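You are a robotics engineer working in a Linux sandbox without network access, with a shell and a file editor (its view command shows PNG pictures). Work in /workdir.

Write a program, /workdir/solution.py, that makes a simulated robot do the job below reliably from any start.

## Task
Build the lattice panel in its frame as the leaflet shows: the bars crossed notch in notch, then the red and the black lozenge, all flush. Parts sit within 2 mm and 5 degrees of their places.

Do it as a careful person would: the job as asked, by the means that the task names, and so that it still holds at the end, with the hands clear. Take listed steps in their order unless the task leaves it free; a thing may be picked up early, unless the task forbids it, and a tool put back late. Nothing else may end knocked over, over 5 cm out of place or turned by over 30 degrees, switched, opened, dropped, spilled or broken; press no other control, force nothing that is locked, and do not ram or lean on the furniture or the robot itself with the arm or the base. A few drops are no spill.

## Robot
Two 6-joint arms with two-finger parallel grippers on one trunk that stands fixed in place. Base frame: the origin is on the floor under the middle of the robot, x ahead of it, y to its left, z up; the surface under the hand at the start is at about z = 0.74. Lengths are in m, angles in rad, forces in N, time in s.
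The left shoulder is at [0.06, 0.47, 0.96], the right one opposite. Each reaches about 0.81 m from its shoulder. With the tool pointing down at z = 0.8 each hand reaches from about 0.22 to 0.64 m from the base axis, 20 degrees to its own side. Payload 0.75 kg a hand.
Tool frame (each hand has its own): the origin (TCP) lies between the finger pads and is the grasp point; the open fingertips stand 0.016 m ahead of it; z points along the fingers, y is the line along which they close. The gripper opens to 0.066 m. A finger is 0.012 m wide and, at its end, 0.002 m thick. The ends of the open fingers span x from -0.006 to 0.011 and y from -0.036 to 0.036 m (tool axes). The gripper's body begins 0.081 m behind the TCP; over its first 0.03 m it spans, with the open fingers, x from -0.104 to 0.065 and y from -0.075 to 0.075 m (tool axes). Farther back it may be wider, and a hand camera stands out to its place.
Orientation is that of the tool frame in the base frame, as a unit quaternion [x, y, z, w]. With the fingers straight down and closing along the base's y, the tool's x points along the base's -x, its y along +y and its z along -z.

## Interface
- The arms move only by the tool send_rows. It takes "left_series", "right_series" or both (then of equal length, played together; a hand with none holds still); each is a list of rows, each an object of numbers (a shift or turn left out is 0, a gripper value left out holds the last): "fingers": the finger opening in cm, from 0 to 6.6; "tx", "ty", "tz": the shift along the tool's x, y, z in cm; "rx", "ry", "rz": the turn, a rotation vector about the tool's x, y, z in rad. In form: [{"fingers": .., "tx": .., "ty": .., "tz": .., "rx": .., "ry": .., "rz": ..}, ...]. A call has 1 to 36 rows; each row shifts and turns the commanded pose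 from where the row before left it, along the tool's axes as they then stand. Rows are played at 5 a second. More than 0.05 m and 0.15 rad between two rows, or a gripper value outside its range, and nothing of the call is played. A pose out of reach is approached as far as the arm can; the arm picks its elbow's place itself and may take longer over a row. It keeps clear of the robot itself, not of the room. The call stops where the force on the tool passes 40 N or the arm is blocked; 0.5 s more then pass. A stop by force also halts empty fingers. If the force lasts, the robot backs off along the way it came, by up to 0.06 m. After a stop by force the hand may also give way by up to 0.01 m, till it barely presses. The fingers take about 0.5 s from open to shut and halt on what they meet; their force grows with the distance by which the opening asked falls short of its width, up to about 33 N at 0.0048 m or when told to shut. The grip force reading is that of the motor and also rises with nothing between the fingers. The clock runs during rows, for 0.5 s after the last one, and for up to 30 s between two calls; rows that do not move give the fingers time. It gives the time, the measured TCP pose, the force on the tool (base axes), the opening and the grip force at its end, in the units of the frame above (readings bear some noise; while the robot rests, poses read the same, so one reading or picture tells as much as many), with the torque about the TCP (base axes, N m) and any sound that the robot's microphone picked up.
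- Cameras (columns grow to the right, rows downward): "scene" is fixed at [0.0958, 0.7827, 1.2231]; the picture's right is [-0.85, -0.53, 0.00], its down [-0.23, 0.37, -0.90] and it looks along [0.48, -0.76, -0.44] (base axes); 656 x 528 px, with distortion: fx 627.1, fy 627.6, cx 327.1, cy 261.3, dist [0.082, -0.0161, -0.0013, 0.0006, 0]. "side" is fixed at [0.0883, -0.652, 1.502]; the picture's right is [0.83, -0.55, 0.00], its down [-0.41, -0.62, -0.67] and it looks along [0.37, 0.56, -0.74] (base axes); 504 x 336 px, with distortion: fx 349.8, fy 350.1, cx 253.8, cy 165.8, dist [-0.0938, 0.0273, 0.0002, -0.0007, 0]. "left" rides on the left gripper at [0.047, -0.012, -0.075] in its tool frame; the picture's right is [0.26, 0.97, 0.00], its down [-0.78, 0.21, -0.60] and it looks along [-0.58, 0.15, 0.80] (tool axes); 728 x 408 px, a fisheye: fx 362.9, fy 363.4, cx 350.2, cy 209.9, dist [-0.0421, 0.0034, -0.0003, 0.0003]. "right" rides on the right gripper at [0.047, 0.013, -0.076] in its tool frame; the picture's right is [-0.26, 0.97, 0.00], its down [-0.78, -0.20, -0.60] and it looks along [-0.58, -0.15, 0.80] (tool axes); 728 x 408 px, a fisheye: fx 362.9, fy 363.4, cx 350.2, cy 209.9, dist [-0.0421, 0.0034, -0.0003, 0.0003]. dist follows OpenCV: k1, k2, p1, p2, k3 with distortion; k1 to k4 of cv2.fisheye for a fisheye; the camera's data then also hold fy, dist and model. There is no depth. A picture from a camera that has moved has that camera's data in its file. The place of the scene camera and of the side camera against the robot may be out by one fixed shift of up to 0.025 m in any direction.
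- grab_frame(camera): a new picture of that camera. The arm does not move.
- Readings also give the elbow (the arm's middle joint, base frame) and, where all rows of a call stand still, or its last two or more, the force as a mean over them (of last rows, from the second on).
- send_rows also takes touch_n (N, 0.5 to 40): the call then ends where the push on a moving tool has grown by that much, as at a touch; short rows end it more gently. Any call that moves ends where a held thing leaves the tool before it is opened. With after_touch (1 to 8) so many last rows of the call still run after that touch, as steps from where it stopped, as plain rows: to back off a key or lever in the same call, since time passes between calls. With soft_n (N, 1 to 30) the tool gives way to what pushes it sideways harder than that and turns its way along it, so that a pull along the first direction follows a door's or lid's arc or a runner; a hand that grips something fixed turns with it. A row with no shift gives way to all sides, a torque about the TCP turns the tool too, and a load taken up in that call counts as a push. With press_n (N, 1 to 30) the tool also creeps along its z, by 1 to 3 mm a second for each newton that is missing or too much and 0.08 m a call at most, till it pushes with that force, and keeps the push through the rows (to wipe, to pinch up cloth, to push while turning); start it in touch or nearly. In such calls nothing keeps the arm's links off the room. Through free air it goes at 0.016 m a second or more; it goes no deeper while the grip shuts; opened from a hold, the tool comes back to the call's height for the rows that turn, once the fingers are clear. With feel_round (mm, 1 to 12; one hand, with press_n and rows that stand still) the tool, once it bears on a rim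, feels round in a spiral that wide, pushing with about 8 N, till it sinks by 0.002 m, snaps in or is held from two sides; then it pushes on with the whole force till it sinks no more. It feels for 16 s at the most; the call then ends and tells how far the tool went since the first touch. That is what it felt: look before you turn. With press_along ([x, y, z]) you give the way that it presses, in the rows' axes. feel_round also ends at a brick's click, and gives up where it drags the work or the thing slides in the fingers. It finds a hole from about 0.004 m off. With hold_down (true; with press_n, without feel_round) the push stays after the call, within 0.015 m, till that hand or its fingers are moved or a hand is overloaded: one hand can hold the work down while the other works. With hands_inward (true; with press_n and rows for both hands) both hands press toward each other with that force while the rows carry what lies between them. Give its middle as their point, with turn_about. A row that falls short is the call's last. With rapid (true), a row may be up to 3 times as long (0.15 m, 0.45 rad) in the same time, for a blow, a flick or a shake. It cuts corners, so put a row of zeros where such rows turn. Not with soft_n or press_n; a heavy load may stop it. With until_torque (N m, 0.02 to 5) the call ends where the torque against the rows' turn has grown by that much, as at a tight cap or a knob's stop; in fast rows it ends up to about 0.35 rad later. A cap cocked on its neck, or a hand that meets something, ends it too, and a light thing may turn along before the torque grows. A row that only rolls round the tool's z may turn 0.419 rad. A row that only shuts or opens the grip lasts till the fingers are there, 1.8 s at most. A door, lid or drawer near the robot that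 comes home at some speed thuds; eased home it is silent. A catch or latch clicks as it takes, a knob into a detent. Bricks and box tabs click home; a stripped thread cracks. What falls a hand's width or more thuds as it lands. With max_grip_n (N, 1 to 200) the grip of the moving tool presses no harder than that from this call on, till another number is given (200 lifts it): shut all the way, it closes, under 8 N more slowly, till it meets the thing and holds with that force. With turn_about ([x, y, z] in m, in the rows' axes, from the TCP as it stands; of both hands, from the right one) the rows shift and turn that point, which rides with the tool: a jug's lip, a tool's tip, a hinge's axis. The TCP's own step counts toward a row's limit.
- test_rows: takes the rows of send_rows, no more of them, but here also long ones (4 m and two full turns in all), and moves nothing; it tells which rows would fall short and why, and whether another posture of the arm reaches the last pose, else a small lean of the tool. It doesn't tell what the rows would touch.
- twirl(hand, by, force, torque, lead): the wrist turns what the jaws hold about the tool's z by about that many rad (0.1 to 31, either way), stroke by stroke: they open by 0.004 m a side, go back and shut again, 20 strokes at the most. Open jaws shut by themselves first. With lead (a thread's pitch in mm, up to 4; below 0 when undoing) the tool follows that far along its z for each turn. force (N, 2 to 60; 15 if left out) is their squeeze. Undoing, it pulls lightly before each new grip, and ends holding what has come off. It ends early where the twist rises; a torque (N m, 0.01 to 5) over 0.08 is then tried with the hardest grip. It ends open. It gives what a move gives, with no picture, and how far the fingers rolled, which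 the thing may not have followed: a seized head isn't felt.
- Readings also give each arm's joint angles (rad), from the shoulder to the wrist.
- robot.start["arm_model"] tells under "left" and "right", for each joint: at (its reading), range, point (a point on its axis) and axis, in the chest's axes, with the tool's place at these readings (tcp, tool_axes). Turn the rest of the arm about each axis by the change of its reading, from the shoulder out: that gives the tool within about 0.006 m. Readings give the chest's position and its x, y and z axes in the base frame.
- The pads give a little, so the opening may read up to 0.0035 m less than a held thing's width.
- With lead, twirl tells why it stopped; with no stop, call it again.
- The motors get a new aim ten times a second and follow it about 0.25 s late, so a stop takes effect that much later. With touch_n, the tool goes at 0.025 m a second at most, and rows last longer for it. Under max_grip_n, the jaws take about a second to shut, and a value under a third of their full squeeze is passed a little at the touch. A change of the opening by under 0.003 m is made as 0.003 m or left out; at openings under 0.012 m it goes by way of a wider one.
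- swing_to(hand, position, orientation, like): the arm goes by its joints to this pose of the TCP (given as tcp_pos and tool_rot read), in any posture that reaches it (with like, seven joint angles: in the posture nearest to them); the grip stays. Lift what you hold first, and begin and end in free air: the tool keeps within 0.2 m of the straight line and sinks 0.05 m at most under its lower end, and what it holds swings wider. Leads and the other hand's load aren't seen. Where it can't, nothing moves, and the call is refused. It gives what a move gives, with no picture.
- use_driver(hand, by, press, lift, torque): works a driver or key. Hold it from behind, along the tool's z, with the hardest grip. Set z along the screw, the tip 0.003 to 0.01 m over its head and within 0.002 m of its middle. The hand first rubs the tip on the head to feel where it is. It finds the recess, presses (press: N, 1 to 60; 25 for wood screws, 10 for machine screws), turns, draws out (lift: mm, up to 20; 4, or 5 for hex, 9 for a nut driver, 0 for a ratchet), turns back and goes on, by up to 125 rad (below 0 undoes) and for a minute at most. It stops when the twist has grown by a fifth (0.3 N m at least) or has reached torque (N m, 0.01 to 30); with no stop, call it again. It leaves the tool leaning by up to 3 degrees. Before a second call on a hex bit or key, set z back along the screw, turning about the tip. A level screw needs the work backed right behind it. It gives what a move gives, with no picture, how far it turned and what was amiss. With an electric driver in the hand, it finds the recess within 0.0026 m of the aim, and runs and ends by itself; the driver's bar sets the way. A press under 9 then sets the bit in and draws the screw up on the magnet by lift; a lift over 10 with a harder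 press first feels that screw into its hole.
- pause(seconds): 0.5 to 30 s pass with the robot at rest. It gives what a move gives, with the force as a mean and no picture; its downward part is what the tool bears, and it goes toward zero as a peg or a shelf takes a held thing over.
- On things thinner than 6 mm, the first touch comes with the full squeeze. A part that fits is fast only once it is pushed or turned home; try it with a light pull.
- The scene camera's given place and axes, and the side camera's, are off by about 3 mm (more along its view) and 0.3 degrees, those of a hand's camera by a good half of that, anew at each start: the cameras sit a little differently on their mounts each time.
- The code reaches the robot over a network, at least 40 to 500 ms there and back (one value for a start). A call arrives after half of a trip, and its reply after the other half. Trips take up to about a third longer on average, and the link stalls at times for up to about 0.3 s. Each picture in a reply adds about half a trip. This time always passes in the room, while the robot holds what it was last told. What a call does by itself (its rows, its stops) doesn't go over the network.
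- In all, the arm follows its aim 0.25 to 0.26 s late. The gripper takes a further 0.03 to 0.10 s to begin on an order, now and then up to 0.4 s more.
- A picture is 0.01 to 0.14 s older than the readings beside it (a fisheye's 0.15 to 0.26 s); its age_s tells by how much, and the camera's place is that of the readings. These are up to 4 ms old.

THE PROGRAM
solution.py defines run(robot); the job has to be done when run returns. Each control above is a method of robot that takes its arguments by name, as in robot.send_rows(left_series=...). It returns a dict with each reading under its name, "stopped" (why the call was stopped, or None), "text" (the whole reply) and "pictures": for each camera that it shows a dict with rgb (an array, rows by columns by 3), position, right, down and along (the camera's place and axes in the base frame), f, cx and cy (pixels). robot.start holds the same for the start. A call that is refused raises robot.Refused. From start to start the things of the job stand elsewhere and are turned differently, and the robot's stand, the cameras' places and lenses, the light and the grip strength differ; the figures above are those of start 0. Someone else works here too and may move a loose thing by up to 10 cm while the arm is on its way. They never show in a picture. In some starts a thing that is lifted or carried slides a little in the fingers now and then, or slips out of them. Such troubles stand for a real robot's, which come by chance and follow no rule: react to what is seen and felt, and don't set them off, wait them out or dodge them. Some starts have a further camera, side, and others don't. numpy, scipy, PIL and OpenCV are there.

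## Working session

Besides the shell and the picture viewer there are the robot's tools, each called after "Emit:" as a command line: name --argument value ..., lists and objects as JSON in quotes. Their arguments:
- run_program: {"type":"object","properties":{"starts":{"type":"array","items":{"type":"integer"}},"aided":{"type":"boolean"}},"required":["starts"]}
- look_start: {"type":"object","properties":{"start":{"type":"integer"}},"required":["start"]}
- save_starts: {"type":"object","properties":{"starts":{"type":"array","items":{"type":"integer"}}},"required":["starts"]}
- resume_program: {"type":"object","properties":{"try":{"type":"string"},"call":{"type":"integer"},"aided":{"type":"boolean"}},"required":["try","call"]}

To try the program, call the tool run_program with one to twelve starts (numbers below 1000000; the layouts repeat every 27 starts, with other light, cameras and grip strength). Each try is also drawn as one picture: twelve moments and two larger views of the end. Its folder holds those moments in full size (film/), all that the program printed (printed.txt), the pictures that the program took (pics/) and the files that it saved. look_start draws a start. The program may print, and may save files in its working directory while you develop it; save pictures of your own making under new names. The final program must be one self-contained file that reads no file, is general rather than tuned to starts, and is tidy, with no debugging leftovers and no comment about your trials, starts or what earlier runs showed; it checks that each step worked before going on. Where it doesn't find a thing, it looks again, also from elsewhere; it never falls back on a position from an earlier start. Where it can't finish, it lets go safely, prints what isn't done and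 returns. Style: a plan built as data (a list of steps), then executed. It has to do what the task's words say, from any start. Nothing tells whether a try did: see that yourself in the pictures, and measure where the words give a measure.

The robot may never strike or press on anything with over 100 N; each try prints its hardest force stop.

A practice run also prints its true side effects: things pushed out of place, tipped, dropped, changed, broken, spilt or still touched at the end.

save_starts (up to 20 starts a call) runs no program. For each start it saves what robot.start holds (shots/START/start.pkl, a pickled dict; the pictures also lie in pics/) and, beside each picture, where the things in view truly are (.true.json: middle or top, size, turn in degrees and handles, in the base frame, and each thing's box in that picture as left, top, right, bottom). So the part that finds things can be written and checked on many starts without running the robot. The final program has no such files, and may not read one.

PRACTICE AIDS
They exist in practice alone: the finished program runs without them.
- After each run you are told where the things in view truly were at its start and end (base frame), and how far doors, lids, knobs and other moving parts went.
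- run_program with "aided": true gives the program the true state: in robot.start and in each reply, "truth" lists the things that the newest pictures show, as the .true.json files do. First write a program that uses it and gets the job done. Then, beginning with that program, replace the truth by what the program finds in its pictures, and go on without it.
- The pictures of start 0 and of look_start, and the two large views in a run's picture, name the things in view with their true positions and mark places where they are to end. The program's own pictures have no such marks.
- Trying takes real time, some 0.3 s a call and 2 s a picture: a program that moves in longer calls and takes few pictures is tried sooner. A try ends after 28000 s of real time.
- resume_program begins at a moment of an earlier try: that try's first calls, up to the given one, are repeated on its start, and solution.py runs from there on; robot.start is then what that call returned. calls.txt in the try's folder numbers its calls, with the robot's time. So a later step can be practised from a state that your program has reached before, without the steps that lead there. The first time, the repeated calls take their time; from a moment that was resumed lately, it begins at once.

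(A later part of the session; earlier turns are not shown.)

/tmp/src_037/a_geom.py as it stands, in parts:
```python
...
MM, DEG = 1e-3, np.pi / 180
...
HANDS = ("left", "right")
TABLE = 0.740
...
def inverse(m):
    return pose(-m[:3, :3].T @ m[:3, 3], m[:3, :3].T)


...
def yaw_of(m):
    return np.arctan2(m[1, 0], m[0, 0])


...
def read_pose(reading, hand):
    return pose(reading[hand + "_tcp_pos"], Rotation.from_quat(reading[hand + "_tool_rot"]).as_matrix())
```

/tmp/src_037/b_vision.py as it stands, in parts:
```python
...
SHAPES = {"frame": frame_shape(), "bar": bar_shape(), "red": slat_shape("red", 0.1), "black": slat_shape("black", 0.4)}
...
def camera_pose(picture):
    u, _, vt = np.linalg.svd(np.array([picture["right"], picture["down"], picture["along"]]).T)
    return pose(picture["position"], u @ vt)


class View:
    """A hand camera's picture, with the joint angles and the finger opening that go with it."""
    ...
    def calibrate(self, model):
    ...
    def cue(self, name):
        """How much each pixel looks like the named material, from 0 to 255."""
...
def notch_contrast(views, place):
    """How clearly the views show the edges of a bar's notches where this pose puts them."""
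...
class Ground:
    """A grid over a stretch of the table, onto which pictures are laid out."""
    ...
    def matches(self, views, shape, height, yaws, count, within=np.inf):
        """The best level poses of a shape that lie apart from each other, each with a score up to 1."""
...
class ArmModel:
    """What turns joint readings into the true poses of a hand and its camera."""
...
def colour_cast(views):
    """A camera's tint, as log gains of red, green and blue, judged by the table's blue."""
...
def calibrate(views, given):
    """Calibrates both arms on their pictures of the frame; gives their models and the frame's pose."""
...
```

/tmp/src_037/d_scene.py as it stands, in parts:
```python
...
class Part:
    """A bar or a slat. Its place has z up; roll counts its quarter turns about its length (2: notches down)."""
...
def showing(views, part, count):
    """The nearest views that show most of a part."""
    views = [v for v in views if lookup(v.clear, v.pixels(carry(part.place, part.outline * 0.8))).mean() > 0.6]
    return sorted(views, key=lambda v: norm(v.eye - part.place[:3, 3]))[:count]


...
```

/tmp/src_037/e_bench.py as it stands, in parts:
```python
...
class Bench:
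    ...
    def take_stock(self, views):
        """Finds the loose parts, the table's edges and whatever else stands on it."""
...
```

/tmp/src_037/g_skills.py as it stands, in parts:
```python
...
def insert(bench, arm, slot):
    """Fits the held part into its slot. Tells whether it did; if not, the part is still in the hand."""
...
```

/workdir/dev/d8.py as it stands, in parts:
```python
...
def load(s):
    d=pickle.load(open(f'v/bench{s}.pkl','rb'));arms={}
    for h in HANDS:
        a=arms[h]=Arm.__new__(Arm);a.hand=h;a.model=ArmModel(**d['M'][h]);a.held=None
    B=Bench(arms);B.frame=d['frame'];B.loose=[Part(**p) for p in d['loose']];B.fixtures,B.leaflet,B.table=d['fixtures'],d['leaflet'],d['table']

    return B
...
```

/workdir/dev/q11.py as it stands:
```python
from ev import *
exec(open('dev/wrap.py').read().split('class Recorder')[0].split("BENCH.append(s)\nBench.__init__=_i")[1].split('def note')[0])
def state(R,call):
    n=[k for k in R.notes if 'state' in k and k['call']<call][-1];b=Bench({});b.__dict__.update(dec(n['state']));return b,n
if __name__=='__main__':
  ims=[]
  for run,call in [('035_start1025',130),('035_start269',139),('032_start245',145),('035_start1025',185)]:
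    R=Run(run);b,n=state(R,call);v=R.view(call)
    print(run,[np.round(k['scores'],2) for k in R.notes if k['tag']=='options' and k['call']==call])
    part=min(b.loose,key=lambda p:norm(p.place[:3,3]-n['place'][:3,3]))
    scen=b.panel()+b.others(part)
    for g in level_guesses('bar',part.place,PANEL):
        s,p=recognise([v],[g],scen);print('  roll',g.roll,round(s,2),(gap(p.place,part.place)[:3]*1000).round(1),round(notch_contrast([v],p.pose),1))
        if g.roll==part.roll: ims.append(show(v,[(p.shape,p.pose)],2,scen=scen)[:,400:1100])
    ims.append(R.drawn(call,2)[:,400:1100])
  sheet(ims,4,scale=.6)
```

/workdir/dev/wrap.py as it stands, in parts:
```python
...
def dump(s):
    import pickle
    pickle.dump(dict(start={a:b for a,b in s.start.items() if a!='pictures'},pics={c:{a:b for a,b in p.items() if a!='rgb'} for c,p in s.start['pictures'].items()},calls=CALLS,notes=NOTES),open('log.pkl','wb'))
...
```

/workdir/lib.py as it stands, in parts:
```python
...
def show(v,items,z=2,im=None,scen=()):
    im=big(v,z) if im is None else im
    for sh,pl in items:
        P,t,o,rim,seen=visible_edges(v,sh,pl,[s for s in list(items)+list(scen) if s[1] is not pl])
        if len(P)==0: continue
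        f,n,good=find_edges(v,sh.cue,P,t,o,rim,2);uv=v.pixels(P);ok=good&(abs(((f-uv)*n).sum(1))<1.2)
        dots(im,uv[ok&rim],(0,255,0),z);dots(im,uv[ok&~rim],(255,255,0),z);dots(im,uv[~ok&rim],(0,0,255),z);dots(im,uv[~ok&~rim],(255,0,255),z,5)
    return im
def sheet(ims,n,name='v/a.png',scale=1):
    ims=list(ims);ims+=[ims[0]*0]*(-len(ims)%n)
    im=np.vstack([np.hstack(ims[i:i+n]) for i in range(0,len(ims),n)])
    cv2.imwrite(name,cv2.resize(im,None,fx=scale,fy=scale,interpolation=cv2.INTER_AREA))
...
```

View /workdir/runs/037_start1045/film.png

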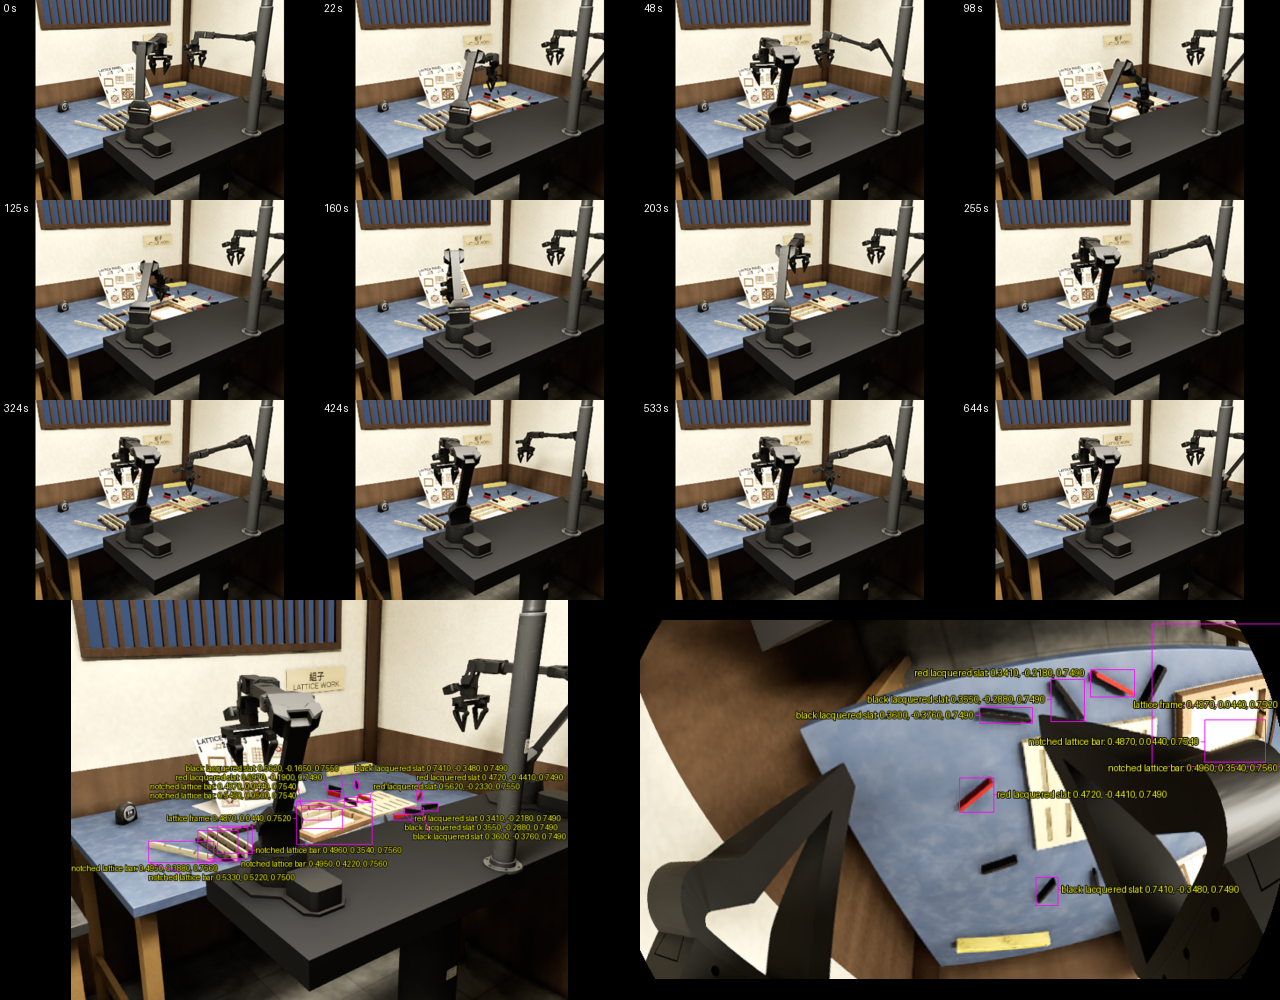

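```bash
cd /workdir && ls runs/037_start1045 && ls runs/037_start1045/pics | head -50 && head -c 1500 runs/037_start1045/calls.txt && cat runs/037_start1045/pics/$(ls runs/037_start1045/pics | grep json | sed -n 6p); cat dev/replay.py | head -40
```

```text
calls.txt
film
film.png
pics
printed.txt
solution.py
000_left.json
000_left.png
000_right.json
000_right.png
000_scene.json
000_scene.png
000_side.json
000_side.png
005_left.json
005_left.png
007_left.json
007_left.png
010_left.json
010_left.png
012_left.json
012_left.png
015_left.json
015_left.png
017_left.json
017_left.png
020_left.json
020_left.png
022_left.json
022_left.png
025_left.json
025_left.png
027_left.json
027_left.png
031_right.json
031_right.png
033_right.json
033_right.png
036_right.json
036_right.png
038_right.json
038_right.png
041_right.json
041_right.png
043_right.json
043_right.png
046_right.json
046_right.png
048_right.json
048_right.png
051_right.json
051_right.png
053_right.json
053_right.png
057_left.json
057_left.png
1 1.9 s swing_to
2 3.7 s swing_to
3 5.3 s send_rows
4 5.6 s grab_frame
5 8.0 s send_rows
6 8.3 s grab_frame
7 10.4 s send_rows
8 10.7 s grab_frame
9 13.6 s send_rows
10 13.8 s grab_frame
11 15.8 s send_rows
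12 16.0 s grab_frame
13 18.4 s send_rows
14 18.6 s grab_frame
15 21.9 s send_rows
16 22.2 s grab_frame
17 25.2 s send_rows
18 25.5 s grab_frame
19 28.6 s send_rows
20 28.9 s grab_frame
21 31.8 s send_rows
22 32.1 s grab_frame
23 36.2 s send_rows
24 37.8 s send_rows
25 38.0 s grab_frame
26 40.4 s send_rows
27 40.6 s grab_frame
28 42.7 s send_rows
29 43.0 s grab_frame
30 45.9 s send_rows
31 46.2 s grab_frame
32 48.2 s send_rows
33 48.5 s grab_frame
34 51.0 s send_rows
35 51.3 s grab_frame
36 55.0 s send_rows
37 55.2 s grab_frame
38 58.2 s send_rows
39 58.5 s grab_frame
40 61.4 s send_rows
41 61.6 s grab_frame
42 64.5 s send_rows
43 64.8 s grab_frame
44 84.0 s send_rows
45 88.0 s send_rows
46 88.3 s grab_frame
47 90.3 s send_rows
48 92.3 s send_rows
49 93.5 s send_rows
50 98.1 s send_rows
51 99.5 s send_rows
52 100.7 s send_rows
53 101.9 s send_rows
54 103.7 s send_rows
55 107.8 s send_rows
56 108.1 s grab_frame
57 111.3 s send_rows
58 111.5 s grab_frame
59 114.8 s send_rows
60 116.6 s send_rows
61 117.8 s send_rows
62 121.1 s send_rows
63 121.3 s grab_frame
64 125.5 s send_rows
65 125.7 s grab_frame
66 129.0 s send_rows
67 131.2 s send_rows
68 132.9 s send_rows
69 134.7 s send_rows
70 137.8 s send_rows
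71 138.8 s send_rows
72 140.0 s send_rows
73 141.9 s send_rows
74 146.5 s{"position": [0.3823, 0.4071, 1.1366], "right": [-0.2527, 0.9675, -0.0001], "down": [0.7781, 0.2034, 0.5942], "along": [0.5749, 0.1501, -0.8043], "f": 362.9, "cx": 350.2, "cy": 209.9, "fy": 363.4, "dist": [-0.0421, 0.0034, -0.0003, 0.0003], "model": "fisheye", "age_s": 0.244}from lib import *
R=Run(sys.argv[1]);n=int(sys.argv[2])
L=lambda c:[{x:float(y) for x,y in r.items()} for r in c['args']['left_series']]
open('solution.py','w').write("""def run(robot):
    def go(rows):
        r=robot.send_rows(left_series=rows)
        print(r['stopped'],r['clock'],r['left_tcp_pos'],r['left_grip_width'],r['left_grip_force'])
    go([dict(tz=.4),dict(tz=.4),{}])
    go(%r)
    go(%r)
    robot.grab_frame(camera='scene');robot.grab_frame(camera='left')
    go([dict(tz=-.8)]+%r)
    robot.grab_frame(camera='scene');robot.grab_frame(camera='left')
    go([dict(tz=-.8)]*3)
    robot.pause(seconds=3)
    robot.grab_frame(camera='scene');robot.grab_frame(camera='left')
"""%(L(R.calls[n]),L(R.calls[n+1]),L(R.calls[n+2])[:3]))
```

Emit:
save_starts --starts '[1045]'

```text
shots/1045: start.pkl, pics/000_scene.true.json, pics/000_right.true.json, pics/000_left.true.json, pics/000_side.true.json
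```

```bash
cd /workdir && grep -n "^class View" -A62 src/b_vision.py; grep -n "^class Arm:" -A30 src/c_arm.py; grep -n "def look" -A12 src/c_arm.py; sed -n 20,110p src/f_routes.py
```

```text
103:class View:
104-    """A hand camera's picture, with the joint angles and the finger opening that go with it."""
105-
106-    def __init__(self, hand, picture, opening, given_mount):
107-        self.hand, self.rgb, self.opening = hand, picture["rgb"], opening
108-        self.focal = np.array([picture["f"], picture["fy"]])
109-        self.centre = np.array([picture["cx"], picture["cy"]])
110-        self.distortion = np.r_[picture["dist"][::-1], 1]
111-        self.camera = camera_pose(picture)
112-        self.q = joints(hand, self.camera @ inverse(given_mount))
113-        self.tool = self.clear = self.cast = self.maps = None
114-
115-    def calibrate(self, model):
116-        self.tool = model.tool(self.q)
117-        self.camera = self.tool @ model.mount
118-        self.cast, self.maps = model.cast, {}
119-        self.clear = np.zeros(self.rgb.shape[:2], np.uint8)
120-        cv2.circle(self.clear, tuple(self.centre.astype(int).tolist()), 372, 1, -1)
121-        for hull, side in itertools.product(FINGER_HULLS, (1, -1)):
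122-            points = (hull + Y * self.opening / 2) * (1, side, 1)
123-            points = np.concatenate([(points[:, None] * t + points * (1 - t)).reshape(-1, 3) for t in (0.25, 0.5)])
124-            cv2.fillConvexPoly(self.clear, cv2.convexHull(self.pixels(carry(self.tool, points)).astype(np.int32)), 0)
125-        self.clear = cv2.erode(self.clear, np.ones((7, 7), np.uint8), borderValue=0)
126-        return self
127-
128-    @property
129-    def eye(self):
130-        return self.camera[:3, 3]
131-
132-    def pixels(self, points):
133-        local = (points - self.eye) @ self.camera[:3, :3]
134-        radius = np.hypot(local[..., 0], local[..., 1]) + 1e-12
135-        angle = np.minimum(np.arctan2(radius, local[..., 2]), 1.6)
136-        scale = angle * np.polyval(self.distortion, angle ** 2) / radius
137-        return local[..., :2] * scale[..., None] * self.focal + self.centre
138-
139-    def colours(self):
140-        """Log brightness and the red-green and green-blue log ratios, without the camera's cast."""
141-        logs = np.log(cv2.GaussianBlur(self.rgb.astype(np.float32), (0, 0), 0.9) + 8) - self.cast.astype(np.float32)
142-        return logs.max(2), logs[..., 0] - logs[..., 1], logs[..., 1] - logs[..., 2]
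143-
144-    def cue(self, name):
145-        """How much each pixel looks like the named material, from 0 to 255."""
146-        if not self.maps:
147-            light, rg, gb = self.colours()
148-            lit = ramp(light, np.log(32), np.log(52))
149-            likeness = {
150-                "frame": ramp(rg + gb, 0.1, 0.25) * ramp(rg, 0.9, 0.7),
151-                "wood": ramp(rg + gb, -0.05, 0.03),
152-                "table": ramp(rg + gb, 0, -0.3) * lit,
153-                "red": ramp(rg, 0.45, 0.8),
154-                "bar": ramp(rg + gb, -0.15, -0.03) * ramp(rg, 0.25, 0.12) * ramp(light, np.log(70), np.log(150)),
155-                "black": ramp(light, np.log(115), np.log(70)) * ramp(rg + gb, -0.32, -0.17) * ramp(rg, 0.45, 0.25),
156-                "finger": ramp(light, np.log(150), np.log(40))}
157-            self.maps = {material: (255 * layer).astype(np.uint8) for material, layer in likeness.items()}
158-        return self.maps[name]
159-
160-    def likeness(self, name, pixels):
161-        return lookup(self.cue(name), pixels) / 255
162-
163-    @functools.lru_cache(maxsize=12)
164-    def smoothed(self, name, width):
165-        """The picture with its shadows lifted and a fourth layer for the named material, blurred for edges this wide."""
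28:class Arm:
29-    """One arm. Its joints sag and stick, so every command leads the wanted angle by that much."""
30-
31-    def __init__(self, robot, hand):
32-        self.robot, self.hand = robot, hand
33-        self.take(robot.start)
34-        self.aim = read_pose(robot.start, hand)
35-        self.given_mount = inverse(self.aim) @ camera_pose(robot.start["pictures"][hand])
36-        self.model = ArmModel(hand, self.given_mount)
37-        self.lead_error = np.zeros((2, 6))
38-        self.held = None    # the Part in the fingers, with its place in the tool's axes
39-
40-    def take(self, reading):
41-        self.q = joints(self.hand, read_pose(reading, self.hand))
42-        self.opening = reading[self.hand + "_grip_width"]
43-        self.bearing = reading[self.hand + "_wrist_force"][2]
44-        self.stopped = reading["stopped"] or ("out of reach" if "out of reach" in reading["text"] else None)
45-
46-    @property
47-    def tool(self):
48-        return self.model.tool(self.q)
49-
50-    def effort(self, tools, spare=1.0):
51-        """How awkward each of these tool poses is for the arm; infinite where it is out of reach.
52-
53-        Plans keep the whole margin to the arm's limits to spare, so that carrying them out may use some of it.
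54-        """
55-        q, stretch = self.model.joints(tools), norm(wrist_of(self.hand, tools))
56-        low, high = JOINT_RANGE + np.outer((spare, -spare), JOINT_MARGIN)
57-        within = (stretch < FULL_REACH - spare * (FULL_REACH - REACH)) & ((q > low) & (q < high)).all(-1)
58-        cost = (ramp(stretch, REACH - 0.025, REACH) ** 2 + 0.4 * ramp(q[..., 1], 1.12, 1.19) ** 2
63:    def look(self):
64-        picture = self.robot.grab_frame(camera=self.hand)["pictures"][self.hand]
65-        view = View(self.hand, picture, self.opening, self.given_mount).calibrate(self.model)
66-        self.q = view.q
67-        return view
68-
69-    def leads(self, q):
70-        """The command's lead on each joint while its angle falls, and while it rises."""
71-        upper, fore = np.sin(q[1] + ELBOW_BEND), np.sin(q[1] + q[2])
72-        middle = np.array([0, -1 - 17 * upper - 9 * fore, -6.5, 0, 0, 0])
73-        half = np.array([2.4, 11.5 + 7.5 * upper - 3 * fore, 6, 2.2, 3.5, 2.5])
74-        return np.array([middle - half, middle + half]) * 1e-3 + self.lead_error
75-
    """The tool's pose in a part's place, with the fingertips at this offset and height."""
    return hand_pose((offset, 0, height), 0, lean) @ pose(-TIP)


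def grips(part):
    """Tool poses in a part's place and their costs: a row for each point to hold it by, a column for each lean."""
    points = ((SLAT_GRIPS, FLAT_SLAT_GRIPS), (BAR_GRIPS, FLAT_BAR_GRIPS))[part.kind == "bar"][part.flat]
    lean_costs = np.maximum(LEANS / (35 * DEG), -LEANS / (22 * DEG)) ** 2 + 1.5 * ramp(LEANS, 35 * DEG, 45 * DEG)
    lowest = 5 * MM * np.abs(np.sin(LEANS)) - part.size[2] / 2     # a leaning fingertip meets the floor with its corner
    poses = [[grip_pose(offset * MM, max(part.size[2] / 2 - depth * MM, low), lean) for lean, low in zip(LEANS, lowest)]
             for offset, depth, _ in points]
    return np.array(poses), np.array(points)[:, 2:] + lean_costs


def hand_costs(bench, arm, tools, spare=1.0):
    """The arm's effort at these poses, as far as the gripper's body stays clear of the work, the leaflet and the trunk."""
    cost = arm.effort(tools, spare)
    reached = np.isfinite(cost)
    body = carry(tools[reached], BODY)
    room = np.min([body[..., 2] - PANEL, distance_to(bench.leaflet, body), clear_of_trunk(body)], 0).min(-1)
    cost[reached] += np.where(room > (4 + 6 * spare) * MM, 0, np.inf)
    return cost


def crowding(blocks, points):
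    """The cost of sets of points coming close to the blocks."""
    middle = points.reshape(-1, 3).mean(0)
    reach = norm(points - middle).max() + 5 * MM
    nearest = distance_to([b for b in blocks if distance_to([b], middle) < reach], points).min(-1)
    return np.where(nearest > -2 * MM, 6 * ramp(nearest, 2.5 * MM, -2 * MM) ** 2, np.inf)


def ways_to_take(bench, arm, part):
    """Cost, tool pose and opening for each grip, either way round.

    A slat that is hard to reach may be met askew: the closing fingers then turn and tip it into line.
    """
    poses, base = grips(part)
    floor = bench.floor_under(part)
    obstacles = list(bench.obstacles(part))
    if part.kind == "bar" and not part.flat and floor == SLOT_FLOOR:     # the rack is open between its combs
        obstacles = list(blocks_of(bench.panel() + bench.others(part)))
    if not part.flat:
        obstacles.append(np.array([np.r_[Z, min(floor, carry(part.place, part.outline)[:, 2].min())]]))
    best, tools, openings = np.full((2,) + base.shape, np.inf), np.zeros((2,) + poses.shape), np.zeros((2,) + base.shape)
    options = [(0, 0, 10 if floor == PANEL else 15, 0), (0, 0, 7, 0.8)]     # degrees of twist and tip, mm of play, cost
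    if part.kind != "bar" and floor == TABLE:
        options = [(0, 0, 23, 0), (0, 0, 15, 0.2), (0, 0, 7, 1)]
        options += [(twist, tip, 17 + abs(twist) * 0.5, 2 + 3 * part.flat + (twist / 28) ** 2 + (tip / 14) ** 2)
                    for tip in ((0,) if part.flat else (0, 14, -14, 27, -27))
                    for twist in (0, 15, -15, 30, -30, 45, -45) if twist or tip]
    for twist, tip, play, extra in options:
        if extra > best.min() + 1:
            continue
        skew = spin(Z, twist * DEG) @ spin(X, tip * DEG)
        askew = skew @ poses
        askew[..., :3, 3] += (carry(poses, [TIP]) - carry(askew, [TIP]))[..., 0, :]
        candidates = (part.place @ HALF_TURNS)[:, None, None] @ askew
        opening = part.size[1] + play * MM
        cost = base + extra + hand_costs(bench, arm, candidates)
        if twist:
            turned = crowding(obstacles, carry(raised(part.place @ spin(Z, twist * DEG), 3 * MM), part.outline))
            cost += np.where(np.abs(carry(poses, [TIP])[..., 0, 0]) < 17 * MM, turned if part.flat else min(6, turned), np.inf)
        for miss in bench.misses:
            cost += 4 * ramp(norm(carry(candidates, [TIP, -0.05 * Z]) - carry(miss, [TIP, -0.05 * Z])).max(-1), 12 * MM, 4 * MM)
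        better = cost < best
        if better.any():
            closing = np.concatenate([finger_points(width) for width in np.linspace(opening, part.size[1] + 7 * MM, 1 + int(play / 8))])
            cost[better] += crowding(obstacles, carry(candidates[better], closing))
            better = cost < best
            best[better], tools[better], openings[better] = cost[better], candidates[better], opening
    return best, tools, openings


def seat_crowding(slot, poses):
    """These tool poses on a part, as they lie in the frame either way round, and what they cost there."""
    around = [(SHAPES["frame"], np.eye(4))] + [(other.shape, other.pose) for other in SLOTS[:min(6, SLOTS.index(slot))]]
    local = (slot.place @ HALF_TURNS).reshape((2,) + (1,) * (poses.ndim - 2) + (4, 4)) @ poses
    steep = 8 * ramp(-poses[..., 2, 2], np.cos(36 * DEG), np.cos(44 * DEG))
    return local, steep + crowding(blocks_of(around), carry(local, finger_points(RELEASE - 4 * MM)))


def seat_costs(bench, arm, slot, poses, spare=1.0):
    local, cost = seat_crowding(slot, poses)
    return cost + hand_costs(bench, arm, bench.frame @ local, spare)


def held_seat_costs(bench, arm, slot):
    """The cost of putting the held part into the slot, either way round."""
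    return seat_costs(bench, arm, slot, inverse(arm.held.place)[None], 0.25)[:, 0]
```

```bash
cd /workdir && cat > dev/u1.py <<'E'
from q11 import *
def raw_views(run,start):
    S=pickle.load(open(f'shots/{start}/start.pkl','rb'));given={h:inverse(read_pose(S,h))@camera_pose(S['pictures'][h]) for h in HANDS};out={}
    for f in sorted(glob.glob(f'runs/{run}/pics/*.json')):
        n,h=os.path.basename(f)[:-5].split('_')
        if int(n)==0: continue
        p=json.load(open(f));p['rgb']=cv2.imread(f[:-5]+'.png')[...,::-1].copy();out[int(n)]=View(h,p,.066,given[h])
    return out,given
def survey(run,start):
    A,given=raw_views(run,start);V=[A[k] for k in sorted(A)[:20]];M={h:ArmModel(h,given[h]) for h in HANDS}
    for h in HANDS:
        M[h].cast=colour_cast([v for v in V if v.hand==h][:6])
    for v in V: v.calibrate(M[v.hand])
    M,F,s=calibrate(V,M)
    return A,V,M,F
if __name__=='__main__':
    A,V,M,F=survey('037_start1045',1045);pickle.dump(({h:vars(M[h]) for h in M},F),open('/tmp/c1045.pkl','wb'))
    b=Bench({});b.frame=F;b.take_stock(V)
    for p in b.loose: print(p.kind,(p.place[:3,3]*1000).round(),round(yaw_of(p.place)/DEG),p.roll)
    ims=[]
    for p in b.loose:
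        if p.kind=='bar':
            near=showing(V,p,4);print([[round(float(notch_contrast([v],Part('bar',p.place,r).pose)),1) for r in (0,2)] for v in near],[round(float(notch_contrast(near,Part('bar',p.place,r).pose)),1) for r in (0,2)])
    for v in V[:4]: ims.append(show(v,[(p.shape,p.pose) for p in b.loose if p.kind=='bar'],1))
    sheet(ims,2)
E
./r dev/u1.py
```

```text
Traceback (most recent call last):
  File "/workdir/dev/u1.py", line 17, in <module>
    A,V,M,F=survey('037_start1045',1045);pickle.dump(({h:vars(M[h]) for h in M},F),open('/tmp/c1045.pkl','wb'))
            ~~~~~~^^^^^^^^^^^^^^^^^^^^^^
  File "/workdir/dev/u1.py", line 12, in survey
    M[h].cast=colour_cast([v for v in V if v.hand==h][:6])
              ~~~~~~~~~~~^^^^^^^^^^^^^^^^^^^^^^^^^^^^^^^^^
  File "/workdir/src/b_vision.py", line 491, in colour_cast
    light, rg, gb = view.colours()
                    ~~~~~~~~~~~~^^
  File "/workdir/src/b_vision.py", line 141, in colours
    logs = np.log(cv2.GaussianBlur(self.rgb.astype(np.float32), (0, 0), 0.9) + 8) - self.cast.astype(np.float32)
                                                                                    ^^^^^^^^^^^^^^^^
AttributeError: 'NoneType' object has no attribute 'astype'
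```

View /workdir/v/a.png

```text
The path /workdir/v/a.png does not exist. Please provide a valid path.
```

```bash
cd /workdir && sed -i 's/colour_cast(\[v for v in V if v.hand==h\]\[:6\])/colour_cast([v.calibrate(M[h]) for v in V if v.hand==h][:6])/' dev/u1.py && ./r dev/u1.py
```

```text
bar [492. 255. 756.] 2 0
bar [489. 286. 756.] 3 0
red [ 694. -184.  750.] 13 0
red [ 471. -437.  750.] 122 0
red [ 338. -214.  749.] 59 0
red [ 560. -229.  755.] -1 0
black [ 632. -426.  750.] 101 0
black [ 358. -373.  749.] 70 0
black [ 744. -232.  750.] 12 0
black [ 353. -284.  749.] 29 0
black [ 483. -117.  743.] -1 1
black [ 743. -341.  749.] 147 0
black [ 559. -161.  756.] 0 0
black [ 348. -145.  749.] 145 0
[[99.8, 13.4], [130.2, 18.1], [125.2, 27.3], [139.9, 18.7]] [123.7, 19.4]
[[77.3, 7.7], [104.3, 10.6], [95.4, 13.0], [122.6, 8.9]] [99.5, 10.1]
```

View /workdir/v/a.png

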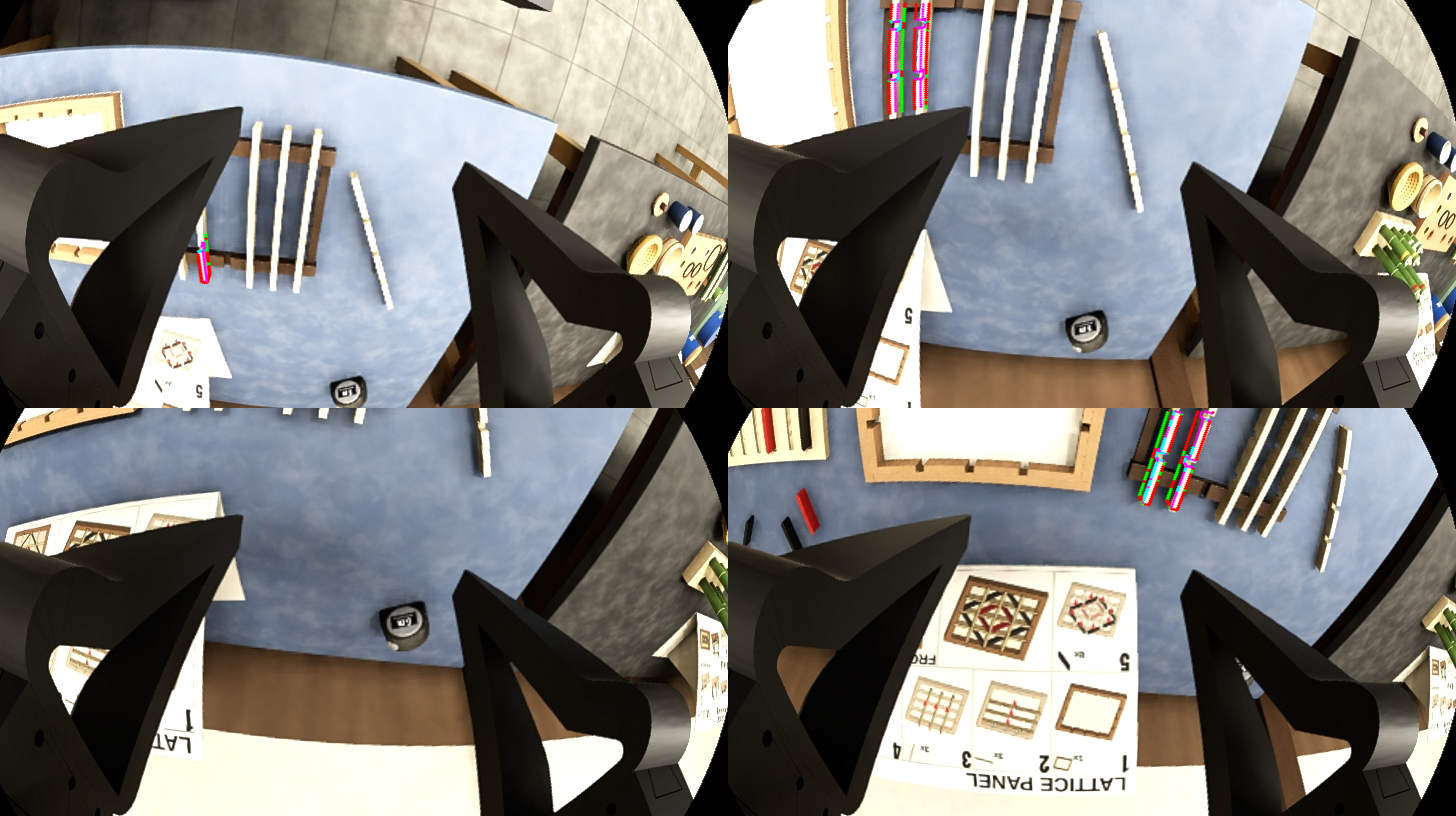

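```bash
cd /workdir && sed -n 399,430p src/b_vision.py; sed -n 484,505p src/b_vision.py; sed -n 163,215p src/b_vision.py; cat > dev/u2.py <<'E'
from q11 import *
sys.path.insert(0,'dev');from u1 import raw_views
A,given=raw_views('037_start1045',1045);M,F=pickle.load(open('/tmp/c1045.pkl','rb'));M={h:ArmModel(**M[h]) for h in M}
V=[A[k].calibrate(M[A[k].hand]) for k in sorted(A)[:20]]
print({h:M[h].cast for h in M})
found=Ground(0.2, 0.87, -0.7, 0.7).matches(V, SHAPES['bar'], TABLE+24*MM, np.arange(0, 180, 2) * DEG, 14)
for s,p in found: print(round(s,2),(p[:2,3]*1000).round(),round(yaw_of(p)/DEG))
ims=[]
for v in V[:2]: ims+=[big(v,1),cv2.cvtColor(v.cue('bar'),cv2.COLOR_GRAY2BGR),cv2.cvtColor(v.cue('table'),cv2.COLOR_GRAY2BGR)]
sheet(ims,3,scale=.8)
E
./r dev/u2.py
```

```text
    def matches(self, views, shape, height, yaws, count, within=np.inf):
        """The best level poses of a shape that lie apart from each other, each with a score up to 1."""
        mean, known = self.average(views, shape.cue, height)
        evidence = ((mean - 0.5) * known).astype(np.float32)
        score, yaw_at, out = np.full(evidence.shape, -1.0), np.zeros(evidence.shape), []
        for yaw in yaws:
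            kernel = template(shape, yaw)
            match = cv2.filter2D(evidence, -1, kernel, borderType=cv2.BORDER_CONSTANT) + kernel.sum() / 2
            score, yaw_at = np.maximum(match, score), np.where(match > score, yaw, yaw_at)
        score[norm(self.points - self.points.mean((0, 1))) > within] = -1
        for _ in range(count):
            at = np.unravel_index(score.argmax(), score.shape)
            place = level(*self.points[at], height, yaw_at[at])
            out.append((float(score[at]), place))
            local = np.abs((self.points - place[:2, 3]) @ place[:2, :2])
            score[(local < shape.size[:2] / 2 + (10 * MM, 15 * MM)).all(-1)] = -1
        return out


def template(shape, yaw):
    """A kernel that favours the shape's material inside its outline and none around it."""
    half = shape.size[:2] / 2
    ticks = np.arange(-int(norm(half + 16 * MM) / CELL), int(norm(half + 16 * MM) / CELL) + 1) * CELL
    local = np.stack(np.meshgrid(ticks, ticks, indexing="ij"), -1) @ turn(Z * yaw)[:2, :2]
    outside = (np.abs(local) - half).max(-1)
    if shape.cue == "frame":
        outside = np.maximum(outside, FRAME_IN - FRAME_OUT - outside)
    core = ramp(outside, 1 * MM, -1 * MM)
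    around = ramp(np.abs(outside - 12 * MM), 4 * MM, 2 * MM)
    ends = around * (np.abs(local[..., 1]) < half[1]) * (shape.cue == "black")
    return (core / core.sum() - around / around.sum() - 0.8 * ends / max(ends.sum(), 1)).astype(np.float32)

    return unpack(v)


def colour_cast(views):
    """A camera's tint, as log gains of red, green and blue, judged by the table's blue."""
    samples = []
    for view in views:
        light, rg, gb = view.colours()
        blue = (rg + gb < -0.15) & (light > np.log(80)) & (view.clear > 0)
        samples.append(np.c_[rg[blue], gb[blue]][::20])
    rg, gb = np.median(np.concatenate(samples), 0)
    return np.array([rg + 0.11, 0, -gb - 0.20]).clip(-0.12, 0.12)


def find_frame(views):
    return Ground(0.2, 0.85, -0.35, 0.45).matches(views, SHAPES["frame"], PANEL, np.arange(-45, 45, 3) * DEG, 1)[0]


def calibrate(views, given):
    """Calibrates both arms on their pictures of the frame; gives their models and the frame's pose."""
    finger_fits = []
    for view in views:
    def smoothed(self, name, width):
        """The picture with its shadows lifted and a fourth layer for the named material, blurred for edges this wide."""
        material = self.clear * (76 + 0.7 * self.cue("wood" if name in ("bar", "frame") else name).astype(np.float32))
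        layers = np.dstack([15.9 * np.sqrt(self.rgb, dtype=np.float32), material])
        return cv2.GaussianBlur(layers, (0, 0), 0.5 * width).round().astype(np.uint8)


def hidden(eye, points, scenery):
    """Which points lie behind the blocks of the (shape, pose) pairs."""
    out = np.zeros(len(points), bool)
    for shape, place in scenery:
        back = inverse(place)
        start, end = carry(back, points), carry(back, eye)
        normals, offsets = shape.blocks[..., :3], shape.blocks[..., 3:] - 0.05 * MM
        room, rate = offsets - normals @ start.T, normals @ (end - start).T + 1e-12
        reach = room / rate
        out |= (np.where(rate < 0, reach, 0).max(1).clip(0) < np.where(rate > 0, reach, 1).min(1)).any(0)
    return out


# ---------------------------------------------------------------- fitting models to pictures

@dataclass
class Fit:
    pose: np.ndarray
    information: np.ndarray = field(default_factory=lambda: np.zeros((6, 6)))
    seen: float = 0.0       # the share of the outline that is in view
    support: float = 0.0    # the share of that which lies on an edge of the right colour; less for a scrap of outline


def visible_edges(view, shape, place, scenery):
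    """The edge points that the view can show, their tangents, outward directions, and which are outline."""
    points = carry(place, shape.edges[:, 0])
    tangent, face, other_face = (shape.edges[:, k] @ place[:3, :3].T for k in (1, 2, 3))
    sight = unit(view.eye - points)
    facing = np.array([(sight * face).sum(1), (sight * other_face).sum(1)])
    outward = unit(np.cross(tangent, sight))
    outward *= np.sign((outward * (face + other_face)).sum(1))[:, None]
    keep = (facing.max(0) > 0) & (np.abs((tangent * sight).sum(1)) < 0.97)
    keep[keep] = ~hidden(view.eye, points[keep], [(shape, place)])
    rim = keep & (facing.min(0) <= 0)
    rim[rim] = ~hidden(view.eye, (points + 0.4 * MM * outward - 0.04 * sight)[rim], [(shape, place)])
    if shape.cue in ("red", "black"):   # lacquer mirrors the room where it is seen at a slant
        rim &= ~((facing > 0) & (facing < 0.25)).any(0)
    whole = max(rim.sum(), 1)
    keep &= rim | (np.abs(facing).min(0) > 0.07)
    keep &= lookup(view.clear, view.pixels(points)) > 0.5
    keep[keep] = ~hidden(view.eye, points[keep], scenery)
    return points[keep], tangent[keep], outward[keep], rim[keep], (rim & keep).sum() / whole


def edge_normals(view, points, tangent, outward):
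{'left': array([ 0.03,  0.  , -0.08]), 'right': array([-0.  ,  0.  , -0.07])}
0.73 [490. 254.] 2
0.7 [490. 288.] 2
0.64 [468. 174.] 6
0.64 [488. 356.] 0
0.61 [484. 390.] 2
0.6 [618.  48.] 96
0.58 [486. 424.] 2
0.57 [ 594. -238.] 90
0.57 [368.  26.] 96
0.53 [490. -74.] 4
0.47 [520. 520.] 26
0.43 [ 404. -238.] 90
0.4 [764. -10.] 100
0.4 [ 508. -144.] 2
```

View /workdir/v/a.png

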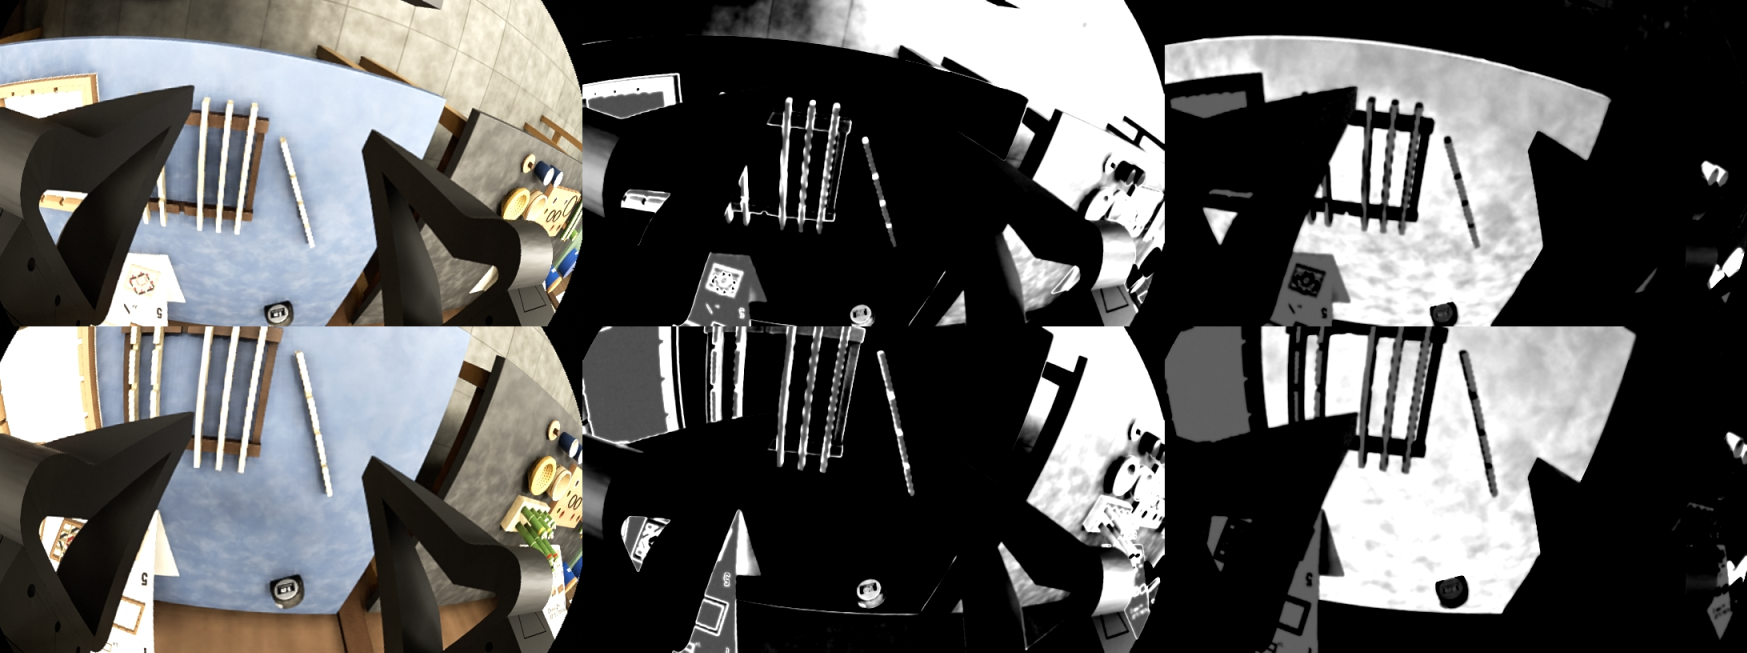

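Emit:
save_starts --starts '[1023,1024,1025,1026,1027,1028,1029,1030,1031,1032,1033,1034,1035,1036,1037,1038,1039,1040,1041,1042]'

```text
shots/1023: start.pkl, pics/000_scene.true.json, pics/000_right.true.json, pics/000_left.true.json, pics/000_side.true.json
shots/1024: start.pkl, pics/000_scene.true.json, pics/000_right.true.json, pics/000_left.true.json, pics/000_side.true.json
shots/1025: start.pkl, pics/000_scene.true.json, pics/000_right.true.json, pics/000_left.true.json, pics/000_side.true.json
shots/1026: start.pkl, pics/000_scene.true.json, pics/000_right.true.json, pics/000_left.true.json, pics/000_side.true.json
shots/1027: start.pkl, pics/000_scene.true.json, pics/000_right.true.json, pics/000_left.true.json, pics/000_side.true.json
shots/1028: start.pkl, pics/000_scene.true.json, pics/000_right.true.json, pics/000_left.true.json, pics/000_side.true.json
shots/1029: start.pkl, pics/000_scene.true.json, pics/000_right.true.json, pics/000_left.true.json, pics/000_side.true.json
shots/1030: start.pkl, pics/000_scene.true.json, pics/000_right.true.json, pics/000_left.true.json, pics/000_side.true.json
shots/1031: start.pkl, pics/000_scene.true.json, pics/000_right.true.json, pics/000_left.true.json, pics/000_side.true.json
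shots/1032: start.pkl, 
shots/1033: start.pkl, pics/000_scene.true.json, pics/000_right.true.json, pics/000_left.true.json, pics/000_side.true.json
shots/1034: start.pkl, pics/000_scene.true.json, pics/000_right.true.json, pics/000_left.true.json, pics/000_side.true.json
shots/1035: start.pkl, pics/000_scene.true.json, pics/000_right.true.json, pics/000_left.true.json, pics/000_side.true.json
shots/1036: start.pkl, pics/000_scene.true.json, pics/000_right.true.json, pics/000_left.true.json, pics/000_side.true.json
shots/1037: start.pkl, 
shots/1038: start.pkl, pics/000_scene.true.json, pics/000_right.true.json, pics/000_left.true.json, pics/000_side.true.json
shots/1039: start.pkl, 
shots/1040: start.pkl, pics/000_scene.true.json, pics/000_right.true.json, pics/000_left.true.json, pics/000_side.true.json
shots/1041: start.pkl, 
shots/1042: start.pkl, 
```

Emit:
save_starts --starts '[1043,1044,1046]'

```text
shots/1043: start.pkl, pics/000_scene.true.json, pics/000_right.true.json, pics/000_left.true.json, pics/000_side.true.json
shots/1044: start.pkl, 
shots/1046: start.pkl, pics/000_scene.true.json, pics/000_right.true.json, pics/000_left.true.json, pics/000_side.true.json
```

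```bash
cd /workdir && ls shots | wc -l; ls shots | sort -n | tr '\n' ' '; ls runs | cut -d_ -f1 | uniq -c | tail -16; df -h /workdir | tail -1
```

```text
57
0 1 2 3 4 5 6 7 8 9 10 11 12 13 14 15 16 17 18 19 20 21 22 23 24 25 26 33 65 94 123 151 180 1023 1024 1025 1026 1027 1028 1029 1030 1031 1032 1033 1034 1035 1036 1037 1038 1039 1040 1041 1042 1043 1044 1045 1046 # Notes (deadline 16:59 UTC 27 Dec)
      9 022
      9 023
      9 024
      4 025
      3 026
     12 027
      1 028
     12 029
     12 030
     12 031
     12 032
     12 033
     12 034
     12 035
     12 036
     12 037
/dev/vda        252G   15G   67G  18% /
```

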